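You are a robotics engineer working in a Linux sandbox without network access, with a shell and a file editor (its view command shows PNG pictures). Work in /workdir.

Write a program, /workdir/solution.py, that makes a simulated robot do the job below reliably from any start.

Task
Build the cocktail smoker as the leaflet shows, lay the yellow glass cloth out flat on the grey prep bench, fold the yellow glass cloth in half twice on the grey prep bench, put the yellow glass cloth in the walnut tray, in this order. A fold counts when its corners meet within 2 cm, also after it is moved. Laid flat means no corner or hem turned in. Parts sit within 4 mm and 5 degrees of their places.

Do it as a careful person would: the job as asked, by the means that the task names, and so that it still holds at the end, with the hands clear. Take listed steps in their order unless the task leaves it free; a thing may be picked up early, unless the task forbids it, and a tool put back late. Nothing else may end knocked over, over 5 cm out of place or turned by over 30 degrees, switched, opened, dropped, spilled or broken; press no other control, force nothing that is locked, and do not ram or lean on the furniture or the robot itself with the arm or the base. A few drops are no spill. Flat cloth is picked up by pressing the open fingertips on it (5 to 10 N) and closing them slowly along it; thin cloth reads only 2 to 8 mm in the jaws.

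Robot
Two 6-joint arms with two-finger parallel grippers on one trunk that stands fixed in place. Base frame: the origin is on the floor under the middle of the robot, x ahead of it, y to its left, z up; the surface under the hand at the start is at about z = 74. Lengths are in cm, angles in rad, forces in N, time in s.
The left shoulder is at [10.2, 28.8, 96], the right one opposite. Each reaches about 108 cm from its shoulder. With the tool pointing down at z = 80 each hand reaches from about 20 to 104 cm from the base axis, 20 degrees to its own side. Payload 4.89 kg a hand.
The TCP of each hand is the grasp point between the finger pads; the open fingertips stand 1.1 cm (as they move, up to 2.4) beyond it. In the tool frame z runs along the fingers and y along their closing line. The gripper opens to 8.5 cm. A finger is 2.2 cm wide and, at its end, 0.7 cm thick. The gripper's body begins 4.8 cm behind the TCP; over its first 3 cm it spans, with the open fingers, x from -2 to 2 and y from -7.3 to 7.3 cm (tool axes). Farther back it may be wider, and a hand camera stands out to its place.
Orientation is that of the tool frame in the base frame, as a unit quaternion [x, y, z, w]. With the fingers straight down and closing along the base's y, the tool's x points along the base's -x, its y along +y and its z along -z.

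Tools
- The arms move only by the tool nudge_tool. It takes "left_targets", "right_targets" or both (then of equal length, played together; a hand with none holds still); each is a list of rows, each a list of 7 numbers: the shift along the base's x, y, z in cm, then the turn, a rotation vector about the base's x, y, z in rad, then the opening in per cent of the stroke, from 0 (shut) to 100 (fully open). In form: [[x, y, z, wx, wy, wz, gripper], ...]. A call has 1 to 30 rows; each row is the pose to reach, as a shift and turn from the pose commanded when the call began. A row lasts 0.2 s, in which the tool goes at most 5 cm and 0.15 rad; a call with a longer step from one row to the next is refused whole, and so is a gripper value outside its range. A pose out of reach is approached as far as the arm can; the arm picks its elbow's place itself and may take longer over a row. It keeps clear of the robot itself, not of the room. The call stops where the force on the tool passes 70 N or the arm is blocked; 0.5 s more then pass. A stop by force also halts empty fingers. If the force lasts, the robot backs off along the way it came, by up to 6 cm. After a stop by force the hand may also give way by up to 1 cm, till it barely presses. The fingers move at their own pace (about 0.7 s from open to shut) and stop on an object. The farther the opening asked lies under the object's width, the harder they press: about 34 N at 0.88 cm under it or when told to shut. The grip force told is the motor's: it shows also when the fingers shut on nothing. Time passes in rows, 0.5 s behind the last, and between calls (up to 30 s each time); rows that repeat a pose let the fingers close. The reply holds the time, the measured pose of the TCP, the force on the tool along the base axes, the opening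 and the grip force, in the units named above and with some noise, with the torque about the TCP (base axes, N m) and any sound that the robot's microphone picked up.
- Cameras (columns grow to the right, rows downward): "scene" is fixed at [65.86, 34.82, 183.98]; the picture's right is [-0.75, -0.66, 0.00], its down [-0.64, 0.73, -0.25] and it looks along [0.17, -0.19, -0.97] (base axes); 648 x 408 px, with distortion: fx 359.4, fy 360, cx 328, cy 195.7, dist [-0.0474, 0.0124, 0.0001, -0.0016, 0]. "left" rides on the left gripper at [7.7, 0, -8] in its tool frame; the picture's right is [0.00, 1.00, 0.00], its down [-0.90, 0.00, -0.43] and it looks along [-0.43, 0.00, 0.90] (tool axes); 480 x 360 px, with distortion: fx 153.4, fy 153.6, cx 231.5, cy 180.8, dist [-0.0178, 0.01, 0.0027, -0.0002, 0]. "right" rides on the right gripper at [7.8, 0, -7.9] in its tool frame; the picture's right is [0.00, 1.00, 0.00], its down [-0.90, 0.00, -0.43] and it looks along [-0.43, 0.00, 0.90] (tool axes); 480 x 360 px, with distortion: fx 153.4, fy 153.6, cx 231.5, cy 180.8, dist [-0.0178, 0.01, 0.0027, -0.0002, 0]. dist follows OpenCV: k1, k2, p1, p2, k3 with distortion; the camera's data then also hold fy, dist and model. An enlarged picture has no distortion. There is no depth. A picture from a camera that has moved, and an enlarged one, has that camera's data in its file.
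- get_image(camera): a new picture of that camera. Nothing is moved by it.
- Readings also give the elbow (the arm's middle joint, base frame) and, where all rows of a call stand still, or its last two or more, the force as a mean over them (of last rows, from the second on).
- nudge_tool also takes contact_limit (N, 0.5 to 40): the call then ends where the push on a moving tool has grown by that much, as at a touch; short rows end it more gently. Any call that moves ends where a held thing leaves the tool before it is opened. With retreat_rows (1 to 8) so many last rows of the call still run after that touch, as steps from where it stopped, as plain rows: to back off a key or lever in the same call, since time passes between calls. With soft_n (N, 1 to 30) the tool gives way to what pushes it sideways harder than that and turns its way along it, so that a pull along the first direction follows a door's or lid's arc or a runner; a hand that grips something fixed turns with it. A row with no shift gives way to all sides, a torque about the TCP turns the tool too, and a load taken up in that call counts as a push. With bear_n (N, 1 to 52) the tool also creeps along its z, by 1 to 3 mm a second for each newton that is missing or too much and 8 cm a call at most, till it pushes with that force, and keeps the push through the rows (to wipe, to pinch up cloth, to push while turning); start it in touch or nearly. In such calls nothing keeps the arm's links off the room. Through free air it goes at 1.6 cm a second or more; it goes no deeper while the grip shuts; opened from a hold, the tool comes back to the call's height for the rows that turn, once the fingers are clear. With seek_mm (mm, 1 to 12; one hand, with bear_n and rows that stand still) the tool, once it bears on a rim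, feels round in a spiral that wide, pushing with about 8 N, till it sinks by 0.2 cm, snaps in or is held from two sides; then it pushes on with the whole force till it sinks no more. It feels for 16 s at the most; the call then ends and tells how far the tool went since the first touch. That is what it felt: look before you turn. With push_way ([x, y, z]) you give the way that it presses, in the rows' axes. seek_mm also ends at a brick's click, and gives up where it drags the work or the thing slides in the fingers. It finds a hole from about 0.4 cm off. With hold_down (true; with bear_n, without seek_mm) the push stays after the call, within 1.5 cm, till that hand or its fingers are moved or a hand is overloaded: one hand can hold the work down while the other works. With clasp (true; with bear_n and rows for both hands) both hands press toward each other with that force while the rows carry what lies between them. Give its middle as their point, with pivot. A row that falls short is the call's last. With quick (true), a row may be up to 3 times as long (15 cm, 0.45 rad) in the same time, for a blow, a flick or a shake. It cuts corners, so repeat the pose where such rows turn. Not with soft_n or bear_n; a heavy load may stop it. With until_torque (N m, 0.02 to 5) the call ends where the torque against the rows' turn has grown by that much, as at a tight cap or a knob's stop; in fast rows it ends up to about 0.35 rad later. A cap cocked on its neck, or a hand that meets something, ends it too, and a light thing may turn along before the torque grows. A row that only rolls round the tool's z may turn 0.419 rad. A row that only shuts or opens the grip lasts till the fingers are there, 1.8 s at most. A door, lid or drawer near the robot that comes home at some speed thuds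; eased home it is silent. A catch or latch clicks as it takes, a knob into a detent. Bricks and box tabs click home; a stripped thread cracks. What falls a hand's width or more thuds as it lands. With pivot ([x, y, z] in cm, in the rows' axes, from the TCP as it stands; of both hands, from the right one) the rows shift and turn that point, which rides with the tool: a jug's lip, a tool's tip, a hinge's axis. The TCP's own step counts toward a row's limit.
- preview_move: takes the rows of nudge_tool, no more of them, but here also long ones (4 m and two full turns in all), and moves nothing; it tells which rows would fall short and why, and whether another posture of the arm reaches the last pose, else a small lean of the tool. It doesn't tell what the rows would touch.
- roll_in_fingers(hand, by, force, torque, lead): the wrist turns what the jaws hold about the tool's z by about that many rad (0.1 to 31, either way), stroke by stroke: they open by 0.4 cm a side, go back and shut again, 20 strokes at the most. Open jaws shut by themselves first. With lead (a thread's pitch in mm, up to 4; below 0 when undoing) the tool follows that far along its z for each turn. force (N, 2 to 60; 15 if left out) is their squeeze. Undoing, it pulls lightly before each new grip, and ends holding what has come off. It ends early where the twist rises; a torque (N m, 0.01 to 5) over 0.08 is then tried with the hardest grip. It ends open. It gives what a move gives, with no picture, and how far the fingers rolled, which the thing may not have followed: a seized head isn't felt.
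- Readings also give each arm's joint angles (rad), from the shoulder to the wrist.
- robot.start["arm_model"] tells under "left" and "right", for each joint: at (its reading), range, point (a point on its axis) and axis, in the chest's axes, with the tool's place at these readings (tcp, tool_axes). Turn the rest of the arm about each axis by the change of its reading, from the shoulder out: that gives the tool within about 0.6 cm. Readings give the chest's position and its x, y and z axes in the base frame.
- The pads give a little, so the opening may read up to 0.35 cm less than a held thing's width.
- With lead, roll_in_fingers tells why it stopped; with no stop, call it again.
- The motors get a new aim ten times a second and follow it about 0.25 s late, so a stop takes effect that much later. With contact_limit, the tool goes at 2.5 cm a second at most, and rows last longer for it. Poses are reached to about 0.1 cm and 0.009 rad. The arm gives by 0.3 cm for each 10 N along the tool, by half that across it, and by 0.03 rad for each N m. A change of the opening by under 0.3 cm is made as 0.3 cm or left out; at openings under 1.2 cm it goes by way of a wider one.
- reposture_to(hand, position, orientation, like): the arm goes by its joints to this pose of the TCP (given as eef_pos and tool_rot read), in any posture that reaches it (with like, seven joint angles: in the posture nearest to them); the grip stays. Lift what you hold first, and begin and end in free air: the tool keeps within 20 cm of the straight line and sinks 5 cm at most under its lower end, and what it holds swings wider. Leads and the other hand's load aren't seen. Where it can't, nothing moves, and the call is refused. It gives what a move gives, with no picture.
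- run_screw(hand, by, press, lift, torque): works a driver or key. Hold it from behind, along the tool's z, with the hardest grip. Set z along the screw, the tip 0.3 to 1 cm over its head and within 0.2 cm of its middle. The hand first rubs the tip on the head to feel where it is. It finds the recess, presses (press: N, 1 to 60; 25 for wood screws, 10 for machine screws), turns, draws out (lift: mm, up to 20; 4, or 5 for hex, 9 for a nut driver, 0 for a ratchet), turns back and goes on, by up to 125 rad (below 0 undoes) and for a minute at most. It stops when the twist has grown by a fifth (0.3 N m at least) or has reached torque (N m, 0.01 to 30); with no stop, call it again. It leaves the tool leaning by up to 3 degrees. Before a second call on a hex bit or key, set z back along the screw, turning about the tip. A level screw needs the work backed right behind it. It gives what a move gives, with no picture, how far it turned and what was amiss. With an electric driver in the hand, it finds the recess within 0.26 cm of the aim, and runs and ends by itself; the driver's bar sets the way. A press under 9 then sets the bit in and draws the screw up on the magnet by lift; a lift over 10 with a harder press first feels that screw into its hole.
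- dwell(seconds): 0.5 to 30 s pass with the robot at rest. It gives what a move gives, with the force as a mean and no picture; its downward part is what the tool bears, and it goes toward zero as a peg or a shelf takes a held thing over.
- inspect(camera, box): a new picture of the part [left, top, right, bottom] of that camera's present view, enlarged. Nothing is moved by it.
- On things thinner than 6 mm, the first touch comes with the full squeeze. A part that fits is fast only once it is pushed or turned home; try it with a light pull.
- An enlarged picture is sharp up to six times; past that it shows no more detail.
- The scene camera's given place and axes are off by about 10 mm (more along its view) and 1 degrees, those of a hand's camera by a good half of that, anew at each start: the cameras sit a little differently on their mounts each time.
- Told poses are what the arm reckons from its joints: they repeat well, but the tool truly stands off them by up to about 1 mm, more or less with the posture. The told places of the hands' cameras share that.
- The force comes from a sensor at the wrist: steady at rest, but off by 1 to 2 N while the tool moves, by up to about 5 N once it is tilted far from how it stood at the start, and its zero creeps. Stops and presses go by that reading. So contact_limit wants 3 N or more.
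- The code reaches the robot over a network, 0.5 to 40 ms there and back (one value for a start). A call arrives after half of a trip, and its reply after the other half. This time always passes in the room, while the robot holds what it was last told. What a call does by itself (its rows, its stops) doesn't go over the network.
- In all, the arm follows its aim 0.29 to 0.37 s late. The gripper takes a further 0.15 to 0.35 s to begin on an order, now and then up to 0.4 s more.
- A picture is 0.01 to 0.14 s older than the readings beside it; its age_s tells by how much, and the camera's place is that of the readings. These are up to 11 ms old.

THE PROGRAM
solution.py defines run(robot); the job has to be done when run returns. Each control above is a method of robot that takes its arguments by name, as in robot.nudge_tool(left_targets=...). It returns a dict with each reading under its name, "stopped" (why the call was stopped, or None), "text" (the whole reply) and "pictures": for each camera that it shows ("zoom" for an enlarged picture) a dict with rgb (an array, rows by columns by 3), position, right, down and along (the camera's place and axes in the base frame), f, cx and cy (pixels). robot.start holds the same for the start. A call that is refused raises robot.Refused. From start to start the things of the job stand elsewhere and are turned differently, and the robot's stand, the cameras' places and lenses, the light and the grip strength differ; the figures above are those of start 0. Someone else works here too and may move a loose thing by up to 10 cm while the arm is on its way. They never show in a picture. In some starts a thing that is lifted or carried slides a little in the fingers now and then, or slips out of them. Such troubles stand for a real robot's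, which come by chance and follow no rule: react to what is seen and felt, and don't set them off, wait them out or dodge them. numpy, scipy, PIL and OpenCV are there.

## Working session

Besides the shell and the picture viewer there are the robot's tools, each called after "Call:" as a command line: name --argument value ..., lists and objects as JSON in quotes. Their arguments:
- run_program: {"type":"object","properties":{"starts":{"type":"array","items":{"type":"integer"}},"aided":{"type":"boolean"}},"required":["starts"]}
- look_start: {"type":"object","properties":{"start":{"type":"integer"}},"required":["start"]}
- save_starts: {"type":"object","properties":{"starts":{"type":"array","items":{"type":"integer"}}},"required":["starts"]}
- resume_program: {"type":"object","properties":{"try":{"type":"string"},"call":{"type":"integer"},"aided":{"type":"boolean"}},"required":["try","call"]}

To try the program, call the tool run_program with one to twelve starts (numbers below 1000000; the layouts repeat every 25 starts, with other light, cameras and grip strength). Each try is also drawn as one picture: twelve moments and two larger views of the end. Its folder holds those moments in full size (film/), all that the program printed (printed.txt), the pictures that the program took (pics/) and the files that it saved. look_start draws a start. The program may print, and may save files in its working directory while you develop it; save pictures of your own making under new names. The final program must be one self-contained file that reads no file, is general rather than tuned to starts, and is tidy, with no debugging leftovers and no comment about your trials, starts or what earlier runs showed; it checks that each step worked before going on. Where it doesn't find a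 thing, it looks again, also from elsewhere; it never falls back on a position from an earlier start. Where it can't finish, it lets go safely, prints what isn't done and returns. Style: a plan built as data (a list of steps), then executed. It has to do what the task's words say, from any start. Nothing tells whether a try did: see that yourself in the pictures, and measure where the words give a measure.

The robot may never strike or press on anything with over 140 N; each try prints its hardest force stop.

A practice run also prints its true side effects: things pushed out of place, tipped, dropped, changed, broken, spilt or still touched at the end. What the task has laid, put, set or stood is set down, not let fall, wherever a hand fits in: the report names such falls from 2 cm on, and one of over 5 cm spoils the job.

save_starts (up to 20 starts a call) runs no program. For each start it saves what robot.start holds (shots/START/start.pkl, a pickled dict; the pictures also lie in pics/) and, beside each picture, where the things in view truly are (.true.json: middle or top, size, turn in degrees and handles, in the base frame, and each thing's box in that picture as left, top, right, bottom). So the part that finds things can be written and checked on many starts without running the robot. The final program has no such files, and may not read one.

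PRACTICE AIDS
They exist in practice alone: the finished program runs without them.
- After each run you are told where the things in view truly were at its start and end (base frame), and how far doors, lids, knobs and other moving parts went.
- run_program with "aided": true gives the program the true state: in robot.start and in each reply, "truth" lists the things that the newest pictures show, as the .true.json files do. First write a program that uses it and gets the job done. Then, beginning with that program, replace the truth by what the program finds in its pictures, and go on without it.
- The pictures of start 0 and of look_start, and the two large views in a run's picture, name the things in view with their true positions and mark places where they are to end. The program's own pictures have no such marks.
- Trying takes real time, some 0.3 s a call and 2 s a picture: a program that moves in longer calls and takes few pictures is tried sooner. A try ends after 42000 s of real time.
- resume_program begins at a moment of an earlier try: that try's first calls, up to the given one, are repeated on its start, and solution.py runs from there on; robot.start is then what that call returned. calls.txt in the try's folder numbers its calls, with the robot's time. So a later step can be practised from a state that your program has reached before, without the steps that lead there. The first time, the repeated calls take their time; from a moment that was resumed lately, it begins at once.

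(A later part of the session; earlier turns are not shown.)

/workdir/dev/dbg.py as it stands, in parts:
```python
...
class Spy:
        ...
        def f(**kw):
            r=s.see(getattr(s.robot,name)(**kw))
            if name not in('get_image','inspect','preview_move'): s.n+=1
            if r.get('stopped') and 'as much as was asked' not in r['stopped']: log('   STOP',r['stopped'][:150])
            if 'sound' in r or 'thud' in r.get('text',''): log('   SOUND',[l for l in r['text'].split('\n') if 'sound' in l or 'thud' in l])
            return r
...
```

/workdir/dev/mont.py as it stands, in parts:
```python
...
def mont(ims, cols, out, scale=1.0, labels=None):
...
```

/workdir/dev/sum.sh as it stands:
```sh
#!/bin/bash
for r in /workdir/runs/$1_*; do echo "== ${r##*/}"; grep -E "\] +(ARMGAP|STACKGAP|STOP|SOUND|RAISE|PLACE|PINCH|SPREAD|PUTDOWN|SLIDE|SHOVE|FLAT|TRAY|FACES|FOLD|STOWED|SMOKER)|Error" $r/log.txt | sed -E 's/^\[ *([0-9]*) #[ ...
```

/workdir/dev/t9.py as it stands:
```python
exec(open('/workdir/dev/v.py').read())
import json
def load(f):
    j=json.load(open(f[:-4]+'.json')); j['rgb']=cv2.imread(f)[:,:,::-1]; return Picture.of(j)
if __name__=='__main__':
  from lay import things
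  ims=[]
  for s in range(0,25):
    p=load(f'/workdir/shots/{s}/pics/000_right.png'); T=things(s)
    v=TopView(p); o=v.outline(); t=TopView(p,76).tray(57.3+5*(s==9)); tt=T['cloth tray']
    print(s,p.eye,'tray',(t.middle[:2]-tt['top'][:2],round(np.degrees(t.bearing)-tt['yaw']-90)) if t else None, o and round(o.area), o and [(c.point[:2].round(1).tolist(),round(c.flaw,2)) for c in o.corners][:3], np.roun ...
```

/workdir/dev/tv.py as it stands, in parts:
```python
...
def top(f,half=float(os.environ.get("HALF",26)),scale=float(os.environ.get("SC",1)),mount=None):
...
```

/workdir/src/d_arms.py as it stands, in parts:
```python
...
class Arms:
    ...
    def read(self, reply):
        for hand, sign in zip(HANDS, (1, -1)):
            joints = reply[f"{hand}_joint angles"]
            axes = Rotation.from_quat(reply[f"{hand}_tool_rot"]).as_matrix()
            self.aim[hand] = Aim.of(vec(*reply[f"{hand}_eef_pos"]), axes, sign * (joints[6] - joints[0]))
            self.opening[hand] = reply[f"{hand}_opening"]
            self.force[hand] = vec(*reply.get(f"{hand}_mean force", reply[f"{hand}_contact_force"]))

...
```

```bash
cd /workdir; dev/sum.sh 049; cat runs/049_*/printed.txt
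```

```text
== 049_start0
PLACE 56.849999999999916 [-23.2 23.2] [79.35 6.2 74. ];pr0.28;pl0.2;SPREAD;sl;sl;sl;FLAT 1056;SHOVE [-6.51 -0.61] 0.06;FACES True [0.2, 0.15] ;FOLD [-0.3 -0.2 -0.3] [-0.4 -0.4 -0.7] [28.8 20.09];SHOVE [-2.54 -0.72] -1.55;FACES True [0.25, 0.25] ;FOLD [0.3 -0.1 -0.2] [0.1 0.4 -0.4] [-0.1 0.8 -0.5] 1.0 [20.66 14.25];TRAY [74.4 -36.7] 0.05 [75.5, -36.6, 75.3] 4.0;SHOVE [-10.82 -5.07] -2.15;FACES True [0.47] ;STOWED [-0.2 -0.5 -0.5] [0. -0.7 -0.6] [0.1 -0.8 -0.7] 1.1;
== 049_start1
PLACE 56.849999999999916 [-4.75 32.75] [79.35 12.25 74. ];pr0.27;pl0.27;SPREAD;sl;sl;sl;sl;sl;sl;RAISE take_corner Rumpled();RAISE spread Rumpled();PUTDOWN {'left': 8.53, 'right': 8.47};sl;sl;sl;sl;sl;sl;RAISE take_corner Rumpled();RAISE spread Rumpled();PUTDOWN {'left': 8.53, 'right': 8.47};sl;sl;sl;sl;sl;sl;RAISE take_corner Rumpled();RAISE spread Rumpled();PUTDOWN {'left': 8.53, 'right': 8.47};sl;sl;sl;sl;sl;sl;RAISE take_corner Rumpled();RAISE spread Rumpled();PUTDOWN {'left': 8.53, 'right': 8.53};sl;sl;sl;sl;sl;sl;RAISE take_corner Rumpled();RAISE spread Rumpled();PUTDOWN {'left': 8.47, 'right': 8.53};RAISE lay_flat Trouble("the cloth doesn't lie flat");
== 049_start10
PLACE 56.849999999999916 [-6.4 36.5] [79.35 10.6 74. ];pr0.28;pl0.28;SPREAD;sl;sl;FLAT 1061;SHOVE [-6.51 -3.15] -0.05;FACES True [0.17, 0.17] ;FOLD [-0.2 -0.5 -0.1] [0.2 -1.1 -0.6] [28.86 20.01];SHOVE [-2.51 -4.88] -1.54;FACES True [0.38, 0.24] ;FOLD [-0.1 -0.2 -0.3] [-1.2 -0.5 -0.3] [-2.1 -0.6 -0.5] 2.2 [20.57 14.14];TRAY [78. -20.8] -0.1 [77.9, -20.2, 75.3] -7.0;SHOVE [-10.46 1.3 ] -2.19;FACES True [0.45] ;STOWED [-0.3 -0.2 -0.5] [-0.8 0.7 -0.4] [-1. 1.3 -0.6] 1.7;
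== 049_start2
PLACE 56.849999999999916 [-15.03 28.7 ] [79.35 10. 74. ];pr0.21;pl0.21;SPREAD;sl;sl;sl;sl;sl;sl;pr0.29;RAISE take_corner Rumpled();RAISE spread Rumpled();PUTDOWN {'left': 8.47, 'right': 0.29};pr0.36;pl0.29;SPREAD;pr0.29;pl0.21;SPREAD;pr0.25;pl0.25;ARMGAP (1.9, 'elbow', 'cam');ARMGAP (2.9, 'elbow', 'cam');SPREAD;pr0.29;ARMGAP (3.0, 'w3', 'grip');ARMGAP (3.0, 'w2', 'grip');ARMGAP (3.1, 'w2', 'grip');ARMGAP (3.0, 'w3', 'grip');pl0.47;RAISE spread Rumpled();PUTDOWN {'left': 0.44, 'right': 0.0};RAISE lay_flat Trouble("the cloth doesn't lie flat");
== 049_start20
PLACE 56.849999999999916 [-25.4 23.3] [79.35 6.3 74. ];pr0.22;pl0.29;SPREAD;pr0.25;pl0.29;SPREAD;sl;sl;sl;sl;sl;FLAT 1067;SHOVE [-4.95 0.56] -0.07;FACES True [0.22, 0.22] ;FOLD [-1.5 -0.2 -1. ] [-1.7 0.2 -0.6] [28.81 20.3 ];SHOVE [-2.69 0.47] -1.55;FACES True [0.29, 0.25] ;FOLD [0.3 -1.9 -0.5] [0.2 -2. -0.6] [0.5 -0.1 -0.6] 2.1 [20.86 15.02];TRAY [78.3 -39.4] 0.0 [78.0, -39.0, 75.3] 0.0;SHOVE [-11.52 -5.4 ] -2.07;SHOVE [-0.61 0.25] -0.05;FACES True [0.5] ;STOWED [-2. -0.7 -0.5] [-2.1 -0.9 -0.7] [-0.4 -0.9 -0.7] 2.4;
== 049_start4
PLACE 56.849999999999916 [-14.2 21.9] [79.35 4.9 74. ];pr0.16;pl0.29;SPREAD;sl;FLAT 1061;SHOVE [-5.98 -0.22] 0.01;FACES True [0.19, 0.19] ;FOLD [-1. -0.1 -0.1] [-0.6 -0.1 -0.6] [28.82 19.64];SHOVE [-2.85 0.22] -1.58;FACES True [0.24, 0.29] ;FOLD [0.3 -0.6 -0.2] [-0.7 -0.1 -0.4] [-0.7 0.4 -0.5] 1.4 [20.72 14.68];TRAY [77.1 -28.6] 0.16 [77.4, -28.6, 75.3] 8.0;SHOVE [-11.76 -5.34] -2.1;FACES True [0.45] ;STOWED [-0.5 -0.6 -0.2] [-0.6 0. -0.4] [-0.5 -0.2 -0.6] 0.8;
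== 049_start5
PLACE 56.69999999999992 [-14.9 33.8] [79.2 10. 74. ];pr0.27;pl0.27;SPREAD;sl;sl;sl;sl;sl;sl;RAISE take_corner Rumpled();RAISE spread Rumpled();PUTDOWN {'left': 8.53, 'right': 8.53};sl;sl;sl;sl;sl;sl;RAISE take_corner Rumpled();RAISE spread Rumpled();PUTDOWN {'left': 8.53, 'right': 8.53};sl;sl;sl;sl;sl;sl;RAISE take_corner Rumpled();RAISE spread Rumpled();PUTDOWN {'left': 8.53, 'right': 8.48};sl;sl;sl;sl;sl;sl;RAISE take_corner Rumpled();RAISE spread Rumpled();PUTDOWN {'left': 8.53, 'right': 8.48};sl;sl;sl;sl;sl;sl;RAISE take_corner Rumpled();RAISE spread Rumpled();PUTDOWN {'left': 8.53, 'right': 8.48};RAISE lay_flat Trouble("the cloth doesn't lie flat");
== 049_start6
PLACE 56.999999999999915 [-21.25 20.9 ] [79.5 3.9 74. ];pr0.15;pl0.25;SPREAD;sl;sl;FLAT 1054;SHOVE [-6.4 -0.22] -0.04;FACES True [0.15, 0.15] ;FOLD [-0.9 0.3 -0.1] [-0.7 -0.5 -0.1] [28.65 19.8 ];SHOVE [-3.29 0.37] -1.57;SHOVE [-0.71 -0.25] -0.05;FACES True [0.25, 0.25] ;FOLD [0.9 -0.4 -0.2] [0.7 -0.5 -0.4] [0.4 0.2 -0.6] 1.0 [20.6 14.7];TRAY [76.2 -34.3] 0.05 [76.7, -34.6, 75.3] 4.0;SHOVE [-10.97 -5.12] -2.13;FACES True [0.47] ;STOWED [-0.4 -1.1 -0.4] [-0.6 -1. -0.6] [-0.3 -0.9 -0.8] 1.3;
== 049_start8
PLACE 56.849999999999916 [-16.15 27. ] [79.35 10. 74. ];pr0.27;pl0.24;SPREAD;sl;sl;sl;FLAT 1067;SHOVE [-6.81 -6. ] 0.04;FACES True [0.24, 0.2] ;FOLD [-1. 0. -0.1] [-1.6 -0.3 -1.3] [28.74 20.28];SHOVE [-2.69 -1.67] -1.61;FACES True [0.99, 0.24] ;RAISE fold Rumpled();
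== 049_start9
PLACE 61.79999999999987 [-7.6 34.3] [84.3 10. 74. ];pr0.32;pl0.27;SPREAD;pr0.36;pl0.23;SPREAD;sl;sl;FLAT 1066;SHOVE [-4.98 -3.58] -0.03;FACES True [0.17, 0.21] ;FOLD [-1.7 -0.5 -0.4] [-1.2 -0.4 -0.7] [29.04 20.25];SHOVE [-3.25 -3.83] -1.62;SHOVE [-0.67 -0.16] -0.02;FACES True [0.32, 0.17] ;FOLD [6.6 -3.1 -0.1] [6.5 -3.1 -0.3] [6.3 -1.8 -0.7] 7.3 [21.02 14.27];TRAY [79.5 -20.5] 0.0 [80.0, -20.4, 75.3] 1.0;SHOVE [-10.12 -0.01] -1.99;FACES True [0.53] ;RAISE put_away Trouble("the cloth doesn't lie within the tray");
TROUBLE Trouble("the cloth doesn't lie flat")
TROUBLE Trouble("the cloth doesn't lie flat")
TROUBLE Trouble("the cloth doesn't lie flat")
TROUBLE Rumpled()
TROUBLE Trouble("the cloth doesn't lie within the tray")
```

```bash
cd /workdir && for s in 1 5; do head -24 runs/049_start$s/log.txt | cut -c1-250; done; SC=1.3 python3 dev/tv.py 4 049_start1:1,2,3,8 049_start5:1,2,3,8 049_start2:1,2,3,7
```

```text
[  30 #8] look area 365 box [81.42 10.06] 0.95 [22.13 21.27] [([70.1, 4.1], 2.6), ([75.8, 0.0], 3.9), ([95.0, 12.1], 4.2)] TRUE ([[84.1, 0.0, 74.1], [72.7, 7.8, 74.4], [70.1, 4.4, 74.4], [95.0, 12.1, 74.1]], 0.34)
[  30 #8] PLACE 56.849999999999916 [-4.75 32.75] [79.35 12.25 74.  ]
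[  34 #10] look area 367 box [81.48  9.95] 0.94 [22.08 21.4 ] [([70.1, 4.2], 2.3), ([75.8, 0.1], 3.8), ([94.9, 12.1], 4.0)] TRUE ([[84.1, 0.0, 74.1], [72.7, 7.8, 74.4], [70.1, 4.4, 74.4], [95.0, 12.1, 74.1]], 0.34)
[  53 #15] PINCH right 0.27 [71.28  6.69 79.04]
[  61 #17] look area 448 box [ 83.01 -14.19] -1.21 [44.91 15.34] [([68.0, 3.8], 1.5), ([94.0, -34.6], 5.3), ([86.3, 0.9], 12.0)] TRUE ([[84.9, -3.7, 74.1], [78.2, -17.4, 74.7], [77.5, -17.1, 89.6], [68.0, 3.8, 74.1]], 0.27)
[  75 #21] PINCH left 0.27 [70.27  2.32 79.03]
[ 106 #31] SPREAD
[ 116 #33] look area 1023 box [78.89 12.04] 0.00 [39.3  28.19] [([98.6, -1.3], 1.7), ([96.9, 26.3], 2.2), ([59.2, 2.7], 2.8), ([61.5, 26.1], 3.5)] TRUE ([[98.8, -1.4, 74.1], [62.7, 2.3, 74.1], [61.3, 25.8, 74.4], [97.0, 25.6, 74.1]], 0.95)
[ 116 #33] SLIDE [60.58  3.48] [-0.97 -4.24]
[ 134 #41] look area 1060 box [77.3  10.08] 0.09 [39.87 28.04] [([98.1, -1.3], 1.4), ([94.5, 25.9], 2.1), ([57.1, 22.3], 2.7), ([62.3, -5.5], 3.5)] TRUE ([[98.4, -1.6, 74.1], [61.7, -2.3, 74.1], [57.3, 22.2, 74.3], [94.9, 25.5, 74.1]], 0.99)
[ 134 #41] SLIDE [93.42 24.35] [ 3.42 -0.18]
[ 151 #49] look area 1066 box [79.41 10.96] 0.02 [39.85 28.16] [([99.0, -2.2], 0.9), ([98.2, 25.6], 2.2), ([59.9, 24.8], 2.7), ([62.4, -3.2], 3.3)] TRUE ([[99.3, -2.3, 74.1], [62.1, -1.0, 74.1], [60.1, 24.5, 74.2], [98.8, 25.2, 74.1]], 0.98)
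[ 151 #49] SLIDE [63.21 -1.64] [-2.82 -0.6 ]
[ 173 #57] look area 1068 box [77.28  9.94] -0.02 [39.81 28.11] [([96.7, -3.8], 0.9), ([96.7, 23.7], 1.9), ([58.8, 24.6], 2.8), ([59.4, -3.6], 3.0)] TRUE ([[97.0, -4.1, 74.1], [59.2, -1.7, 74.1], [59.0, 24.3, 74.3], [97.2, 23.4, 74.1]], 0.99)
[ 173 #57] SLIDE [95.38 22.24] [2.52 0.39]
[ 190 #65] look area 1068 box [79.18 10.87] -0.05 [39.72 28.09] [([97.8, -3.6], 1.5), ([99.1, 23.9], 2.4), ([60.8, 26.1], 3.0), ([60.8, -1.9], 3.1)] TRUE ([[98.1, -3.8, 74.1], [60.6, -0.1, 74.1], [61.0, 25.8, 74.2], [99.6, 23.7, 74.1]], 1.0)
[ 190 #65] SLIDE [61.61 -0.59] [-2.39 -0.26]
[ 212 #73] look area 1066 box [77.22 10.38] -0.08 [39.96 28.07] [([95.7, -4.4], 1.4), ([97.5, 22.8], 2.0), ([59.7, 26.1], 2.6), ([58.7, -2.2], 3.8)] TRUE ([[96.1, -4.7, 74.1], [58.4, -0.2, 74.1], [59.8, 25.8, 74.3], [98.0, 22.6, 74.1]], 0.99)
[ 212 #73] SLIDE [96.11 21.44] [2.27 0.55]
[ 228 #81] look area 1069 box [78.99 11.23] -0.10 [39.9  28.14] [([96.9, -4.3], 1.5), ([99.5, 23.3], 2.2), ([61.4, 27.4], 2.8), ([59.9, -0.6], 3.3)] TRUE ([[97.2, -4.5, 74.1], [59.9, 1.2, 74.1], [61.5, 27.0, 74.2], [100.0, 23.0, 74.1]], 1.0)
[ 232 #82] RAISE take_corner Rumpled()
[ 232 #82] RAISE spread Rumpled()
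[ 232 #82] PUTDOWN {'left': 8.53, 'right': 8.47}
[ 255 #92] look area 1069 box [78.93 11.24] -0.10 [39.83 28.12] [([96.9, -4.2], 1.5), ([99.5, 23.3], 2.2), ([61.4, 27.3], 2.8), ([59.9, -0.6], 3.4)] TRUE ([[97.2, -4.5, 74.1], [59.9, 1.2, 74.1], [61.5, 27.0, 74.2], [100.0, 23.0, 74.1]], 1.0)
[  30 #8] look area 364 box [81.36 10.1 ] 0.95 [22.14 21.18] [([70.1, 4.2], 2.3), ([94.8, 12.1], 3.3), ([75.8, 0.1], 3.5)] TRUE ([[84.1, 0.0, 74.1], [72.7, 7.8, 74.4], [70.1, 4.4, 74.4], [95.0, 12.1, 74.1]], 0.34)
[  30 #8] PLACE 56.69999999999992 [-14.9  33.8] [79.2 10.  74. ]
[  34 #10] look area 365 box [81.36 10.03] 0.95 [22.02 21.27] [([70.1, 4.2], 2.2), ([94.8, 12.1], 3.2), ([75.7, 0.1], 3.6)] TRUE ([[84.1, 0.0, 74.1], [72.7, 7.8, 74.4], [70.1, 4.4, 74.4], [95.0, 12.1, 74.1]], 0.34)
[  54 #15] PINCH right 0.27 [71.22  6.65 79.08]
[  62 #17] look area 429 box [ 83.19 -13.2 ] -1.33 [43.41 16.19] [([70.4, 4.0], 1.7), ([89.2, -34.2], 5.6), ([87.7, 2.0], 8.8)] TRUE ([[85.6, -2.0, 74.1], [74.9, -11.3, 74.7], [76.3, -19.6, 90.4], [70.5, 4.0, 74.1]], 0.32)
[  76 #21] PINCH left 0.27 [72.87  2.93 78.94]
[ 108 #31] SPREAD
[ 117 #33] look area 1014 box [79.69  9.61] 0.02 [39.87 27.59] [([60.1, -3.6], 1.3), ([97.3, 23.8], 2.1), ([60.3, 22.8], 2.3), ([100.1, -1.8], 2.5)] TRUE ([[99.3, -0.4, 74.1], [60.1, -3.6, 74.1], [60.4, 23.3, 74.1], [97.6, 23.0, 74.1]], 0.95)
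[ 117 #33] SLIDE [98.44 -0.59] [ 0.81 -2.18]
[ 140 #41] look area 1021 box [80.41  8.83] -0.02 [39.35 27.42] [([60.6, -4.2], 1.3), ([61.3, 22.8], 1.4), ([99.0, 22.2], 1.8), ([99.9, -3.7], 2.4)] TRUE ([[99.9, -2.2, 74.1], [60.7, -4.0, 74.1], [61.4, 23.1, 74.1], [99.5, 21.5, 74.1]], 0.95)
[ 140 #41] SLIDE [98.47 -2.25] [ 1.02 -2.05]
[ 164 #49] look area 1019 box [81.64  7.81] -0.05 [39.42 27.38] [([61.5, -4.5], 1.0), ([62.9, 22.4], 1.3), ([100.8, 20.3], 1.4), ([100.8, -5.6], 2.7)] TRUE ([[100.8, -4.1, 74.1], [61.5, -4.4, 74.1], [63.0, 22.6, 74.1], [101.0, 19.6, 74.1]], 0.95)
[ 164 #49] SLIDE [99.42 19.02] [1.68 0.82]
[ 180 #57] look area 1027 box [82.87  8.39] -0.07 [39.43 27.56] [([62.5, -3.7], 1.3), ([64.4, 23.5], 1.4), ([102.6, 20.9], 2.0), ([101.6, -5.0], 2.1)] TRUE ([[101.7, -3.4, 74.1], [62.5, -3.5, 74.1], [64.6, 23.7, 74.1], [103.1, 20.2, 74.1]], 0.95)
[ 180 #57] SLIDE [63.8  -2.33] [-2.63 -0.9 ]
[ 202 #65] look area 1028 box [81.04  7.39] -0.09 [39.95 27.56] [([59.9, -4.3], 0.9), ([62.7, 22.9], 1.3), ([100.6, 19.4], 1.9), ([100.2, -5.8], 3.0)] TRUE ([[99.5, -4.4, 74.1], [60.1, -4.2, 74.1], [62.9, 23.1, 74.1], [101.3, 18.8, 74.1]], 0.96)
[ 202 #65] SLIDE [99.31 18.02] [1.76 1.59]
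[ 219 #73] look area 1035 box [82.51  8.52] -0.08 [39.55 27.68] [([61.9, -3.4], 1.0), ([64.2, 23.8], 1.4), ([101.2, -5.0], 2.1), ([102.3, 21.0], 2.1)] TRUE ([[101.3, -3.4, 74.1], [62.0, -3.3, 74.1], [64.4, 23.9, 74.1], [103.0, 20.3, 74.1]], 0.97)
[ 219 #73] SLIDE [63.33 -2.19] [-2.15 -0.9 ]
[ 241 #81] look area 1035 box [80.93  7.54] -0.09 [39.95 27.67] [([59.9, -4.1], 1.1), ([62.6, 23.1], 1.2), ([100.7, 19.7], 1.9), ([100.1, -5.6], 3.4)] TRUE ([[99.4, -4.2, 74.1], [59.9, -4.1, 74.1], [62.7, 23.3, 74.1], [101.2, 19.1, 74.1]], 0.97)
[ 244 #82] RAISE take_corner Rumpled()
[ 244 #82] RAISE spread Rumpled()
[ 244 #82] PUTDOWN {'left': 8.53, 'right': 8.53}
[ 267 #92] look area 1037 box [80.93  7.57] -0.09 [39.97 27.72] [([59.9, -4.1], 1.0), ([62.6, 23.1], 1.3), ([100.7, 19.6], 2.0), ([100.1, -5.6], 2.9)] TRUE ([[99.4, -4.2, 74.1], [59.9, -4.1, 74.1], [62.7, 23.3, 74.1], [101.2, 19.1, 74.1]], 0.97)
```

View /workdir/view/a.png

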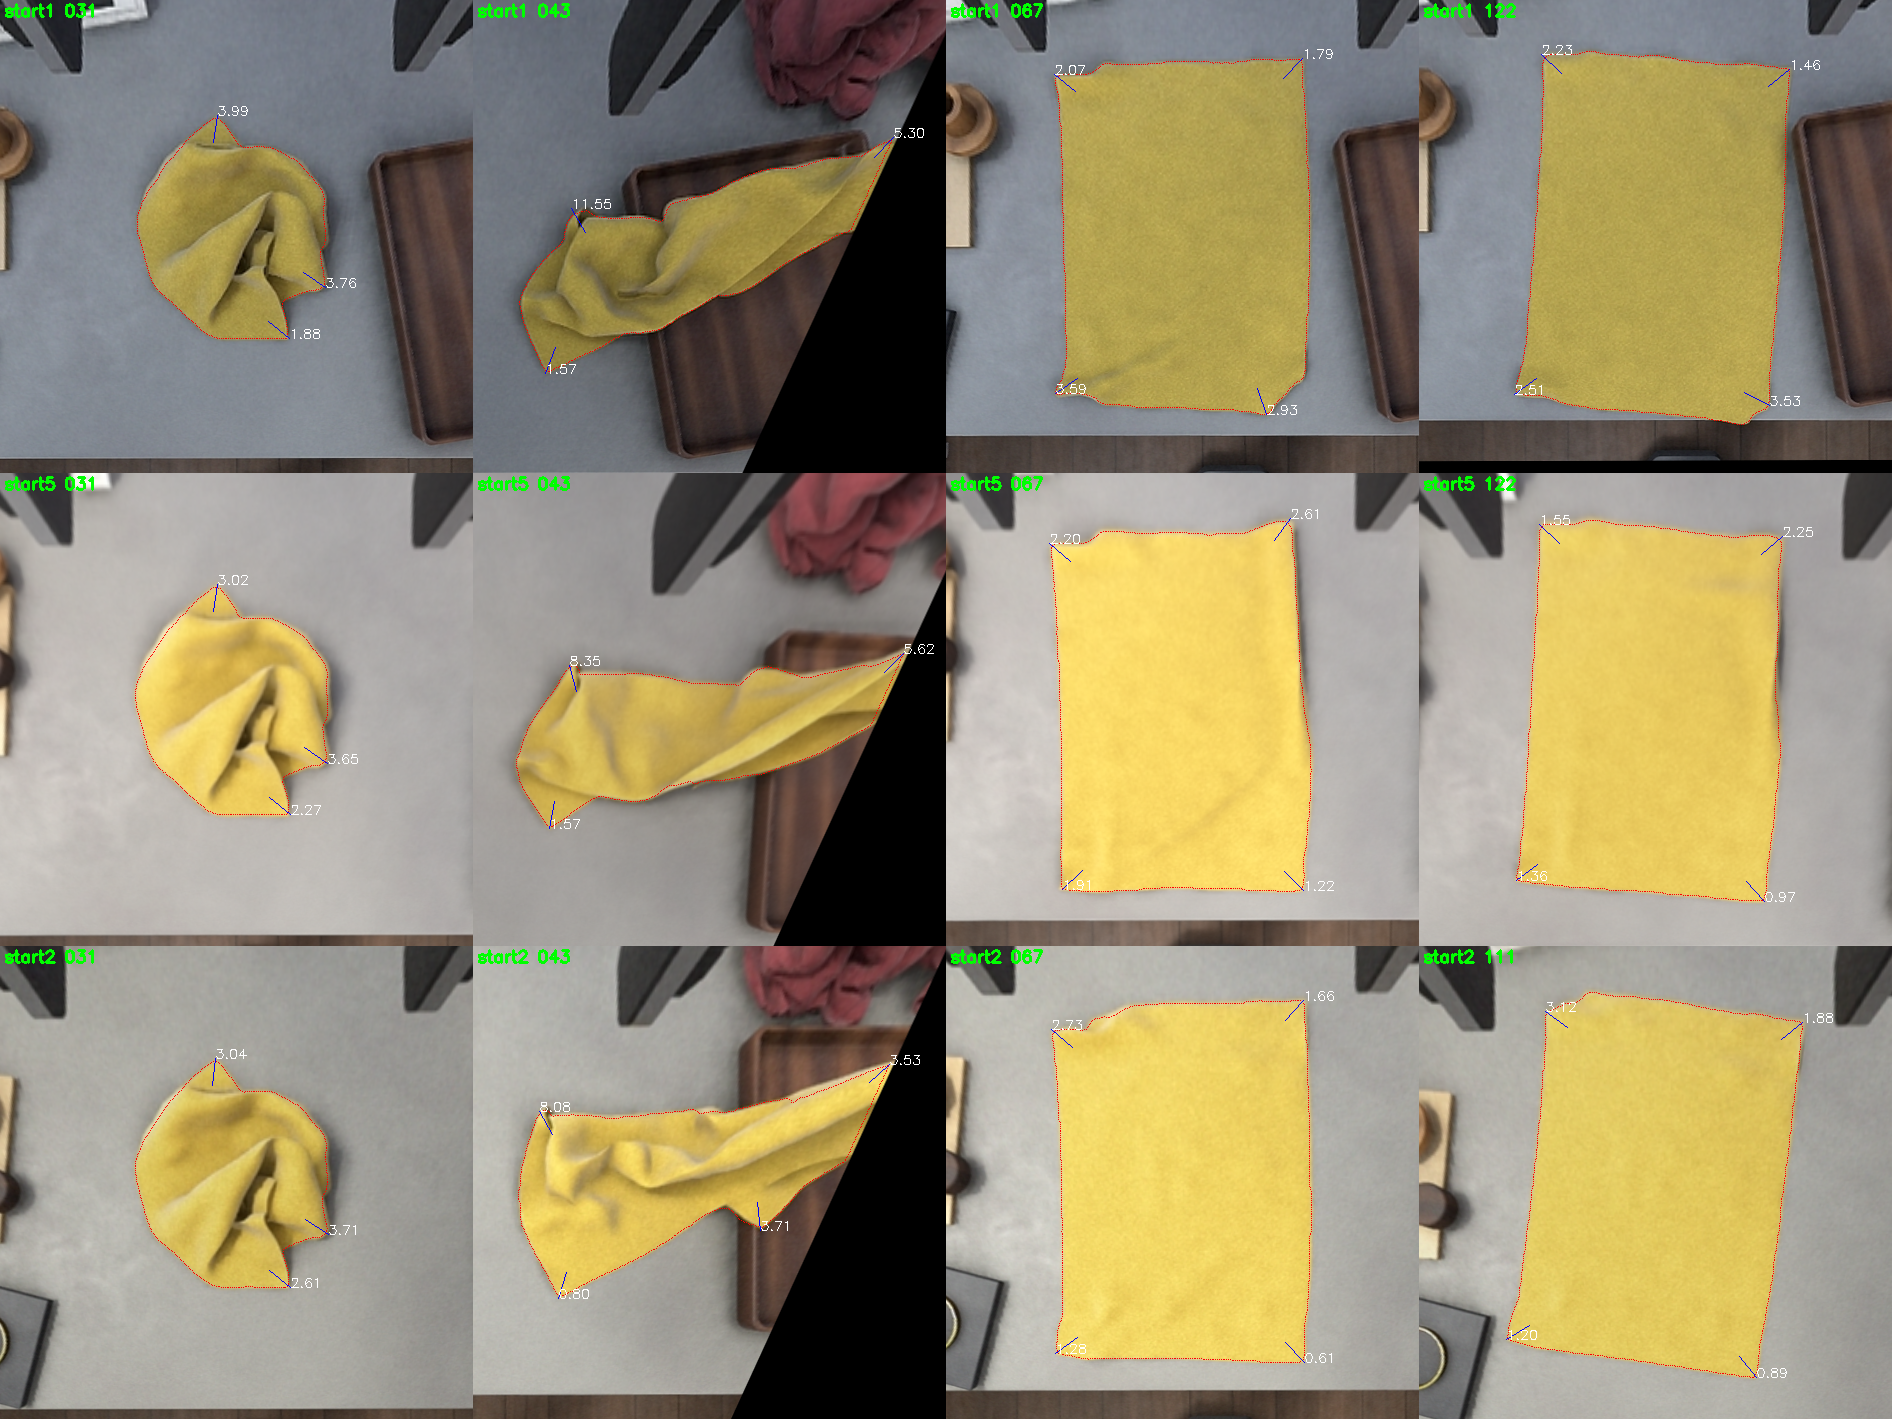

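```bash
cd /workdir && for s in 8 9 10 20 0; do echo == $s; sed -n '/FLAT/,$p' runs/049_start$s/log.txt | grep -v '^ \|Trace' | sed -E 's/\[\(.*\)\] TRUE/TRUE/' | cut -c1-220; done; python3 - <<'EOF'
exec(open('/workdir/dev/tv.py').read().split("if __name__=='__main__':\n    fs")[0])
fs=[]
for s in (8,9,10,20):
    L=sorted(glob.glob(f'/workdir/runs/049_start{s}/pics/*_zoom.png')); print(s,[x[-12:-9] for x in L])
EOF
```

```text
== 8
[ 171 #57] FLAT 1067
[ 171 #57] SHOVE [-6.81 -6.  ] 0.04
[ 188 #65] look area 1051 box [74.01  6.06] 0.06 [39.8  27.84] TRUE ([[94.6, -6.1, 74.1], [55.3, -8.6, 73.5], [55.6, 18.6, 71.9], [92.6, 20.6, 74.2]], 0.98)
[ 205 #70] FACES True [0.24, 0.2] 
[ 210 #71] far [80.25 18.63] [76.96 20.83 74.  ]
[ 210 #71] far [80.25 -8.37] [78.77 -5.56 74.  ]
[ 232 #78] look area 541 box [70.34  6.67] -1.53 [28.74 20.28] TRUE ([[79.2, -5.9, 74.1], [80.2, -5.9, 74.2], [78.9, 21.1, 75.5], [77.3, 20.8, 74.2]], 0.5)
[ 232 #78] FOLD [-1.   0.  -0.1] [-1.6 -0.3 -1.3]  [28.74 20.28]
[ 232 #78] SHOVE [-2.69 -1.67] -1.61
[ 255 #87] look area 539 box [68.11  5.16] 0.01 [28.63 20.26] TRUE ([[55.4, -3.5, 73.1], [55.1, -4.5, 73.6], [82.1, -4.0, 75.5], [81.9, -2.4, 74.2]], 0.5)
[ 273 #92] FACES True [0.99, 0.24] 
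[ 277 #93] far [80.25 15.12] [81.69 15.17 74.  ]
[ 277 #93] far [80.25 -4.88] [82.24 -5.24 74.  ]
[ 298 #100] look area 290 box [77.56  5.21] -1.53 [20.76 15.98] TRUE ([[83.4, -3.3, 74.7], [83.7, -4.6, 74.3], [84.1, -4.4, 74.2], [83.7, -2.2, 74.1]], 0.27)
[ 298 #100] RAISE fold Rumpled()
<run_path>.Rumpled

== 9
[ 234 #72] FLAT 1066
[ 234 #72] SHOVE [-4.98 -3.58] -0.03
[ 251 #80] look area 1056 box [79.29  8.87] 0.05 [39.62 27.89] TRUE ([[99.9, -4.1, 74.1], [60.3, -5.8, 73.5], [59.9, 21.5, 72.9], [98.3, 23.1, 74.1]], 0.98)
[ 269 #85] FACES True [0.17, 0.21] 
[ 273 #86] far [85.2  21.48] [83.19 22.8  74.  ]
[ 273 #86] far [85.2  -5.52] [84.36 -3.73 74.  ]
[ 295 #93] look area 549 box [75.85  8.83] -1.52 [29.04 20.25] TRUE ([[84.6, -4.4, 74.1], [86.3, -3.9, 74.5], [84.6, 23.1, 74.8], [83.4, 22.7, 74.1]], 0.51)
[ 295 #93] FOLD [-1.7 -0.5 -0.4] [-1.2 -0.4 -0.7]  [29.04 20.25]
[ 295 #93] SHOVE [-3.25 -3.83] -1.62
[ 320 #102] look area 547 box [73.27  5.16] 0.02 [28.83 20.42] TRUE ([[59.8, -3.3, 72.6], [59.6, -5.0, 74.1], [86.9, -4.4, 74.8], [86.5, -3.1, 74.1]], 0.51)
[ 320 #102] SHOVE [-0.67 -0.16] -0.02
[ 339 #110] look area 541 box [72.65  5.06] 0.01 [28.81 20.36] TRUE ([[59.8, -3.2, 71.6], [59.1, -4.9, 73.0], [86.1, -4.7, 74.8], [85.8, -3.5, 74.1]], 0.5)
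[ 357 #115] FACES True [0.32, 0.17] 
[ 361 #116] far [85.2  14.83] [87.21 14.83 74.  ]
[ 361 #116] far [85.2  -5.17] [85.81 -4.71 74.  ]
[ 382 #123] look area 282 box [80.29  6.41] 1.40 [21.02 14.27] TRUE ([[78.8, -1.6, 74.8], [85.4, -4.7, 74.7], [85.3, -4.7, 74.5], [85.1, -3.4, 74.1]], 0.26)
[ 382 #123] FOLD [ 6.6 -3.1 -0.1] [ 6.5 -3.1 -0.3] [ 6.3 -1.8 -0.7] 7.3 [21.02 14.27]
[ 385 #124] look area 251 box [79.08  5.47] 1.41 [22.02 13.44] TRUE ([[78.8, -1.6, 74.8], [85.4, -4.7, 74.7], [85.3, -4.7, 74.5], [85.1, -3.4, 74.1]], 0.26)
[ 385 #124] TRAY [ 79.5 -20.5] 0.0 [80.0, -20.4, 75.3] 1.0
[ 385 #124] SHOVE [-10.12  -0.01] -1.99
[ 411 #133] look area 282 box [70.25  6.48] -0.57 [20.67 14.35] TRUE ([[63.7, 10.8, 74.8], [58.4, 6.1, 73.2], [58.3, 6.2, 73.0], [59.6, 5.8, 73.1]], 0.27)
[ 428 #138] FACES True [0.53] 
[ 458 #146] look area 374 box [ 79.1  -16.86] 1.46 [24.55 18.82] TRUE ([[76.6, -7.8, 74.1], [70.0, -28.0, 75.1], [69.6, -28.2, 74.9], [70.8, -27.8, 74.7]], 0.35)
[ 458 #146] RAISE put_away Trouble("the cloth doesn't lie within the tray")
<run_path>.Trouble: the cloth doesn't lie within the tray

== 10
[ 152 #49] FLAT 1061
[ 152 #49] SHOVE [-6.51 -3.15] -0.05
[ 168 #57] look area 1055 box [74.4   9.91] 0.04 [39.57 27.8 ] TRUE ([[94.9, -2.6, 74.1], [55.5, -4.4, 73.8], [54.9, 23.0, 72.7], [93.6, 24.2, 74.3]], 0.99)
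[ 186 #62] FACES True [0.17, 0.17] 
[ 190 #63] far [80.25 22.77] [78.47 23.53 74.  ]
[ 190 #63] far [80.25 -4.23] [78.93 -1.74 74.  ]
[ 212 #70] look area 546 box [70.16 10.48] 1.54 [28.86 20.01] TRUE ([[79.4, -3.3, 74.1], [79.6, -2.8, 74.2], [80.1, 24.6, 75.0], [80.3, 23.5, 74.4]], 0.51)
[ 212 #70] FOLD [-0.2 -0.5 -0.1] [ 0.2 -1.1 -0.6]  [28.86 20.01]
[ 212 #70] SHOVE [-2.51 -4.88] -1.54
[ 236 #79] look area 538 box [68.23  5.8 ] 0.03 [28.32 20.14] TRUE ([[55.0, -4.1, 72.9], [55.1, -4.3, 73.8], [82.5, -3.4, 74.9], [81.5, -3.7, 74.4]], 0.5)
[ 254 #84] FACES True [0.38, 0.24] 
[ 258 #85] far [80.25 15.35] [80.77 15.78 74.  ]
[ 258 #85] far [80.25 -4.65] [81.21 -3.68 74.  ]
[ 279 #92] look area 277 box [75.67  6.3 ] -1.54 [20.57 14.14] TRUE ([[82.8, -2.8, 74.6], [82.7, -3.0, 74.3], [81.6, -3.3, 74.3], [80.7, -3.4, 74.1]], 0.26)
[ 279 #92] FOLD [-0.1 -0.2 -0.3] [-1.2 -0.5 -0.3] [-2.1 -0.6 -0.5] 2.2 [20.57 14.14]
[ 282 #93] look area 216 box [75.11  3.94] -1.52 [19.11 13.51] TRUE ([[82.8, -2.8, 74.6], [82.7, -3.0, 74.3], [81.6, -3.3, 74.3], [80.7, -3.4, 74.1]], 0.26)
[ 285 #94] look area 246 box [75.59  5.39] -1.55 [19.55 13.5 ] TRUE ([[82.8, -2.8, 74.6], [82.7, -3.0, 74.3], [81.6, -3.3, 74.3], [80.7, -3.4, 74.1]], 0.26)
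[ 285 #94] TRAY [ 78.  -20.8] -0.1 [77.9, -20.2, 75.3] -7.0
[ 285 #94] SHOVE [-10.46   1.3 ] -2.19
[ 312 #103] look area 283 box [65.57  7.62] -0.61 [20.43 14.51] TRUE ([[53.9, 7.2, 74.2], [53.8, 7.4, 73.8], [54.1, 8.4, 73.9], [54.5, 9.2, 73.7]], 0.27)
[ 329 #108] FACES True [0.45] 
[ 359 #116] look area 280 box [ 77.06 -21.06] -0.10 [20.35 14.6 ] TRUE ([[67.2, -26.4, 75.4], [66.9, -26.6, 74.9], [66.4, -25.7, 75.0], [66.2, -25.1, 74.8]], 0.27)
[ 359 #116] STOWED [-0.3 -0.2 -0.5] [-0.8  0.7 -0.4] [-1.   1.3 -0.6] 1.7
== 20
[ 291 #96] FLAT 1067
[ 291 #96] SHOVE [-4.95  0.56] -0.07
[ 307 #104] look area 1054 box [74.32  5.  ] -0.00 [39.96 27.75] TRUE ([[94.1, -8.6, 74.1], [55.5, -7.9, 72.7], [56.3, 19.0, 72.5], [94.2, 18.7, 74.1]], 1.0)
[ 325 #109] FACES True [0.22, 0.22] 
[ 329 #110] far [80.25 18.64] [77.93 18.5  74.  ]
[ 329 #110] far [80.25 -8.36] [77.76 -8.23 74.  ]
[ 351 #117] look area 556 box [70.34  4.53] 1.55 [28.81 20.3 ] TRUE ([[78.1, -8.6, 74.1], [79.6, -8.4, 75.1], [80.2, 18.5, 74.7], [78.5, 18.7, 74.1]], 0.52)
[ 351 #117] FOLD [-1.5 -0.2 -1. ] [-1.7  0.2 -0.6]  [28.81 20.3 ]
[ 351 #117] SHOVE [-2.69  0.47] -1.55
[ 374 #126] look area 556 box [68.21  4.87] 0.01 [28.81 20.45] TRUE ([[55.4, -3.3, 72.6], [54.8, -4.7, 74.5], [81.9, -4.7, 74.6], [82.2, -2.9, 74.1]], 0.52)
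[ 393 #131] FACES True [0.29, 0.25] 
[ 396 #132] far [80.25 14.74] [81.97 14.88 74.  ]
[ 396 #132] far [80.25 -5.26] [81.46 -4.53 74.  ]
[ 418 #139] look area 289 box [76.73  5.4 ] 1.48 [20.86 15.02] TRUE ([[82.3, -2.7, 74.7], [82.6, -4.6, 74.2], [82.5, -4.7, 74.1], [82.8, -2.8, 74.1]], 0.27)
[ 418 #139] FOLD [ 0.3 -1.9 -0.5] [ 0.2 -2.  -0.6] [ 0.5 -0.1 -0.6] 2.1 [20.86 15.02]
[ 420 #140] look area 239 box [76.95  3.39] 1.50 [20.89 13.1 ] TRUE ([[82.3, -2.7, 74.7], [82.6, -4.6, 74.2], [82.5, -4.7, 74.1], [82.8, -2.8, 74.1]], 0.27)
[ 420 #140] TRAY [ 78.3 -39.4] 0.0 [78.0, -39.0, 75.3] 0.0
[ 420 #140] SHOVE [-11.52  -5.4 ] -2.07
[ 447 #149] look area 294 box [65.82 -0.25] -0.54 [21.17 14.35] TRUE ([[55.4, -1.3, 74.7], [53.8, -0.7, 73.6], [53.7, -0.5, 73.5], [55.2, -1.6, 73.8]], 0.28)
[ 447 #149] SHOVE [-0.61  0.25] -0.05
[ 464 #157] look area 291 box [65.19 -0.04] -0.57 [21.06 14.27] TRUE ([[54.8, -0.6, 74.6], [53.3, 0.0, 73.1], [53.3, 0.3, 73.0], [54.6, -0.9, 73.3]], 0.28)
[ 480 #162] FACES True [0.5] 
[ 511 #170] look area 266 box [ 77.72 -39.8 ] 0.07 [20.29 13.63] TRUE ([[69.3, -45.9, 75.4], [67.3, -46.6, 74.9], [67.2, -46.8, 74.7], [68.9, -46.8, 74.7]], 0.27)
[ 511 #170] STOWED [-2.  -0.7 -0.5] [-2.1 -0.9 -0.7] [-0.4 -0.9 -0.7] 2.4
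== 0
[ 180 #57] FLAT 1056
[ 180 #57] SHOVE [-6.51 -0.61] 0.06
[ 196 #65] look area 1052 box [74.61  5.65] 0.03 [39.8  27.75] TRUE ([[95.2, -7.0, 74.1], [55.7, -8.6, 73.8], [55.6, 18.7, 72.5], [93.7, 20.1, 74.1]], 0.98)
[ 214 #70] FACES True [0.2, 0.15] 
[ 218 #71] far [80.25 18.57] [78.18 19.46 74.  ]
[ 218 #71] far [80.25 -8.43] [78.97 -6.96 74.  ]
[ 240 #78] look area 542 box [70.19  5.72] 1.55 [28.8  20.09] TRUE ([[79.5, -7.7, 74.1], [79.8, -7.5, 74.4], [80.0, 19.9, 74.8], [79.6, 19.5, 74.1]], 0.52)
[ 240 #78] FOLD [-0.3 -0.2 -0.3] [-0.4 -0.4 -0.7]  [28.8  20.09]
[ 240 #78] SHOVE [-2.54 -0.72] -1.55
[ 264 #87] look area 544 box [68.05  5.19] 0.02 [28.67 20.27] TRUE ([[55.0, -4.5, 73.1], [54.8, -4.8, 73.8], [82.2, -4.3, 74.7], [82.0, -3.9, 74.1]], 0.5)
[ 282 #92] FACES True [0.25, 0.25] 
[ 286 #93] far [80.25 14.93] [82.12 14.73 74.  ]
[ 286 #93] far [80.25 -5.07] [81.77 -4.7  74.  ]
[ 305 #100] look area 278 box [76.03  5.07] 1.56 [20.66 14.25] TRUE ([[82.7, -4.4, 74.6], [83.0, -4.5, 74.4], [82.8, -4.0, 74.2], [82.6, -3.6, 74.1]], 0.27)
[ 305 #100] FOLD [ 0.3 -0.1 -0.2] [ 0.1  0.4 -0.4] [-0.1  0.8 -0.5] 1.0 [20.66 14.25]
[ 308 #101] look area 226 box [75.    3.43] 1.57 [19.05 13.5 ] TRUE ([[82.7, -4.4, 74.6], [83.0, -4.5, 74.4], [82.8, -4.0, 74.2], [82.6, -3.6, 74.1]], 0.27)
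[ 308 #101] TRAY [ 74.4 -36.7] 0.05 [75.5, -36.6, 75.3] 4.0
[ 308 #101] SHOVE [-10.82  -5.07] -2.15
[ 335 #110] look area 283 box [65.4   0.17] -0.57 [20.38 14.41] TRUE ([[53.7, -0.2, 74.4], [53.6, -0.3, 73.8], [54.0, -0.5, 73.7], [54.5, -0.5, 73.6]], 0.27)
[ 352 #115] FACES True [0.47] 
[ 384 #123] look area 274 box [ 72.18 -36.76] 0.12 [20.23 14.08] TRUE ([[64.5, -44.0, 75.4], [64.3, -44.5, 74.9], [64.5, -44.7, 74.8], [64.6, -44.8, 74.7]], 0.26)
[ 384 #123] STOWED [-0.2 -0.5 -0.5] [ 0.  -0.7 -0.6] [ 0.1 -0.8 -0.7] 1.1
8 ['006', '009', '012', '014', '017', '021', '022', '023', '024', '025', '026', '027', '031', '043', '067', '079', '090', '101', '112', '120', '130', '142', '150', '159']
9 ['006', '009', '012', '014', '017', '021', '022', '023', '024', '025', '026', '027', '031', '043', '068', '079', '101', '111', '121', '132', '140', '150', '161', '171', '179', '188', '190', '201', '218']
10 ['006', '009', '012', '014', '017', '021', '022', '023', '024', '025', '026', '027', '031', '043', '067', '079', '090', '100', '109', '119', '131', '139', '149', '151', '153', '165', '182']
20 ['006', '009', '012', '014', '017', '021', '022', '023', '024', '025', '026', '027', '031', '043', '067', '078', '100', '111', '122', '132', '142', '152', '162', '171', '180', '191', '199', '208', '210', '221', '231', '248']
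```

```bash
cd /workdir && cat > dev/tz.py <<'EOF'
exec(open('/workdir/dev/tv.py').read().split("if __name__=='__main__':\n    fs")[0])
fs=[]
for a in sys.argv[2:]:
    r,idx=a.split(':'); fs+=[f'/workdir/runs/{r}/pics/{i}_zoom.png' for i in idx.split(',')]
mont([top(f) for f in fs],int(sys.argv[1]),'/workdir/view/a.png',labels=[f.split('/')[-3][4:]+' '+f.split('/')[-1][:3] for f in fs])
EOF
HALF=22 SC=1.2 python3 dev/tz.py 5 049_start8:101,120,130,150,159 049_start9:121,150,171,179,188 049_start10:090,109,119,139,149 049_start20:152,171,180,199,208
```

```text
(no output)
```

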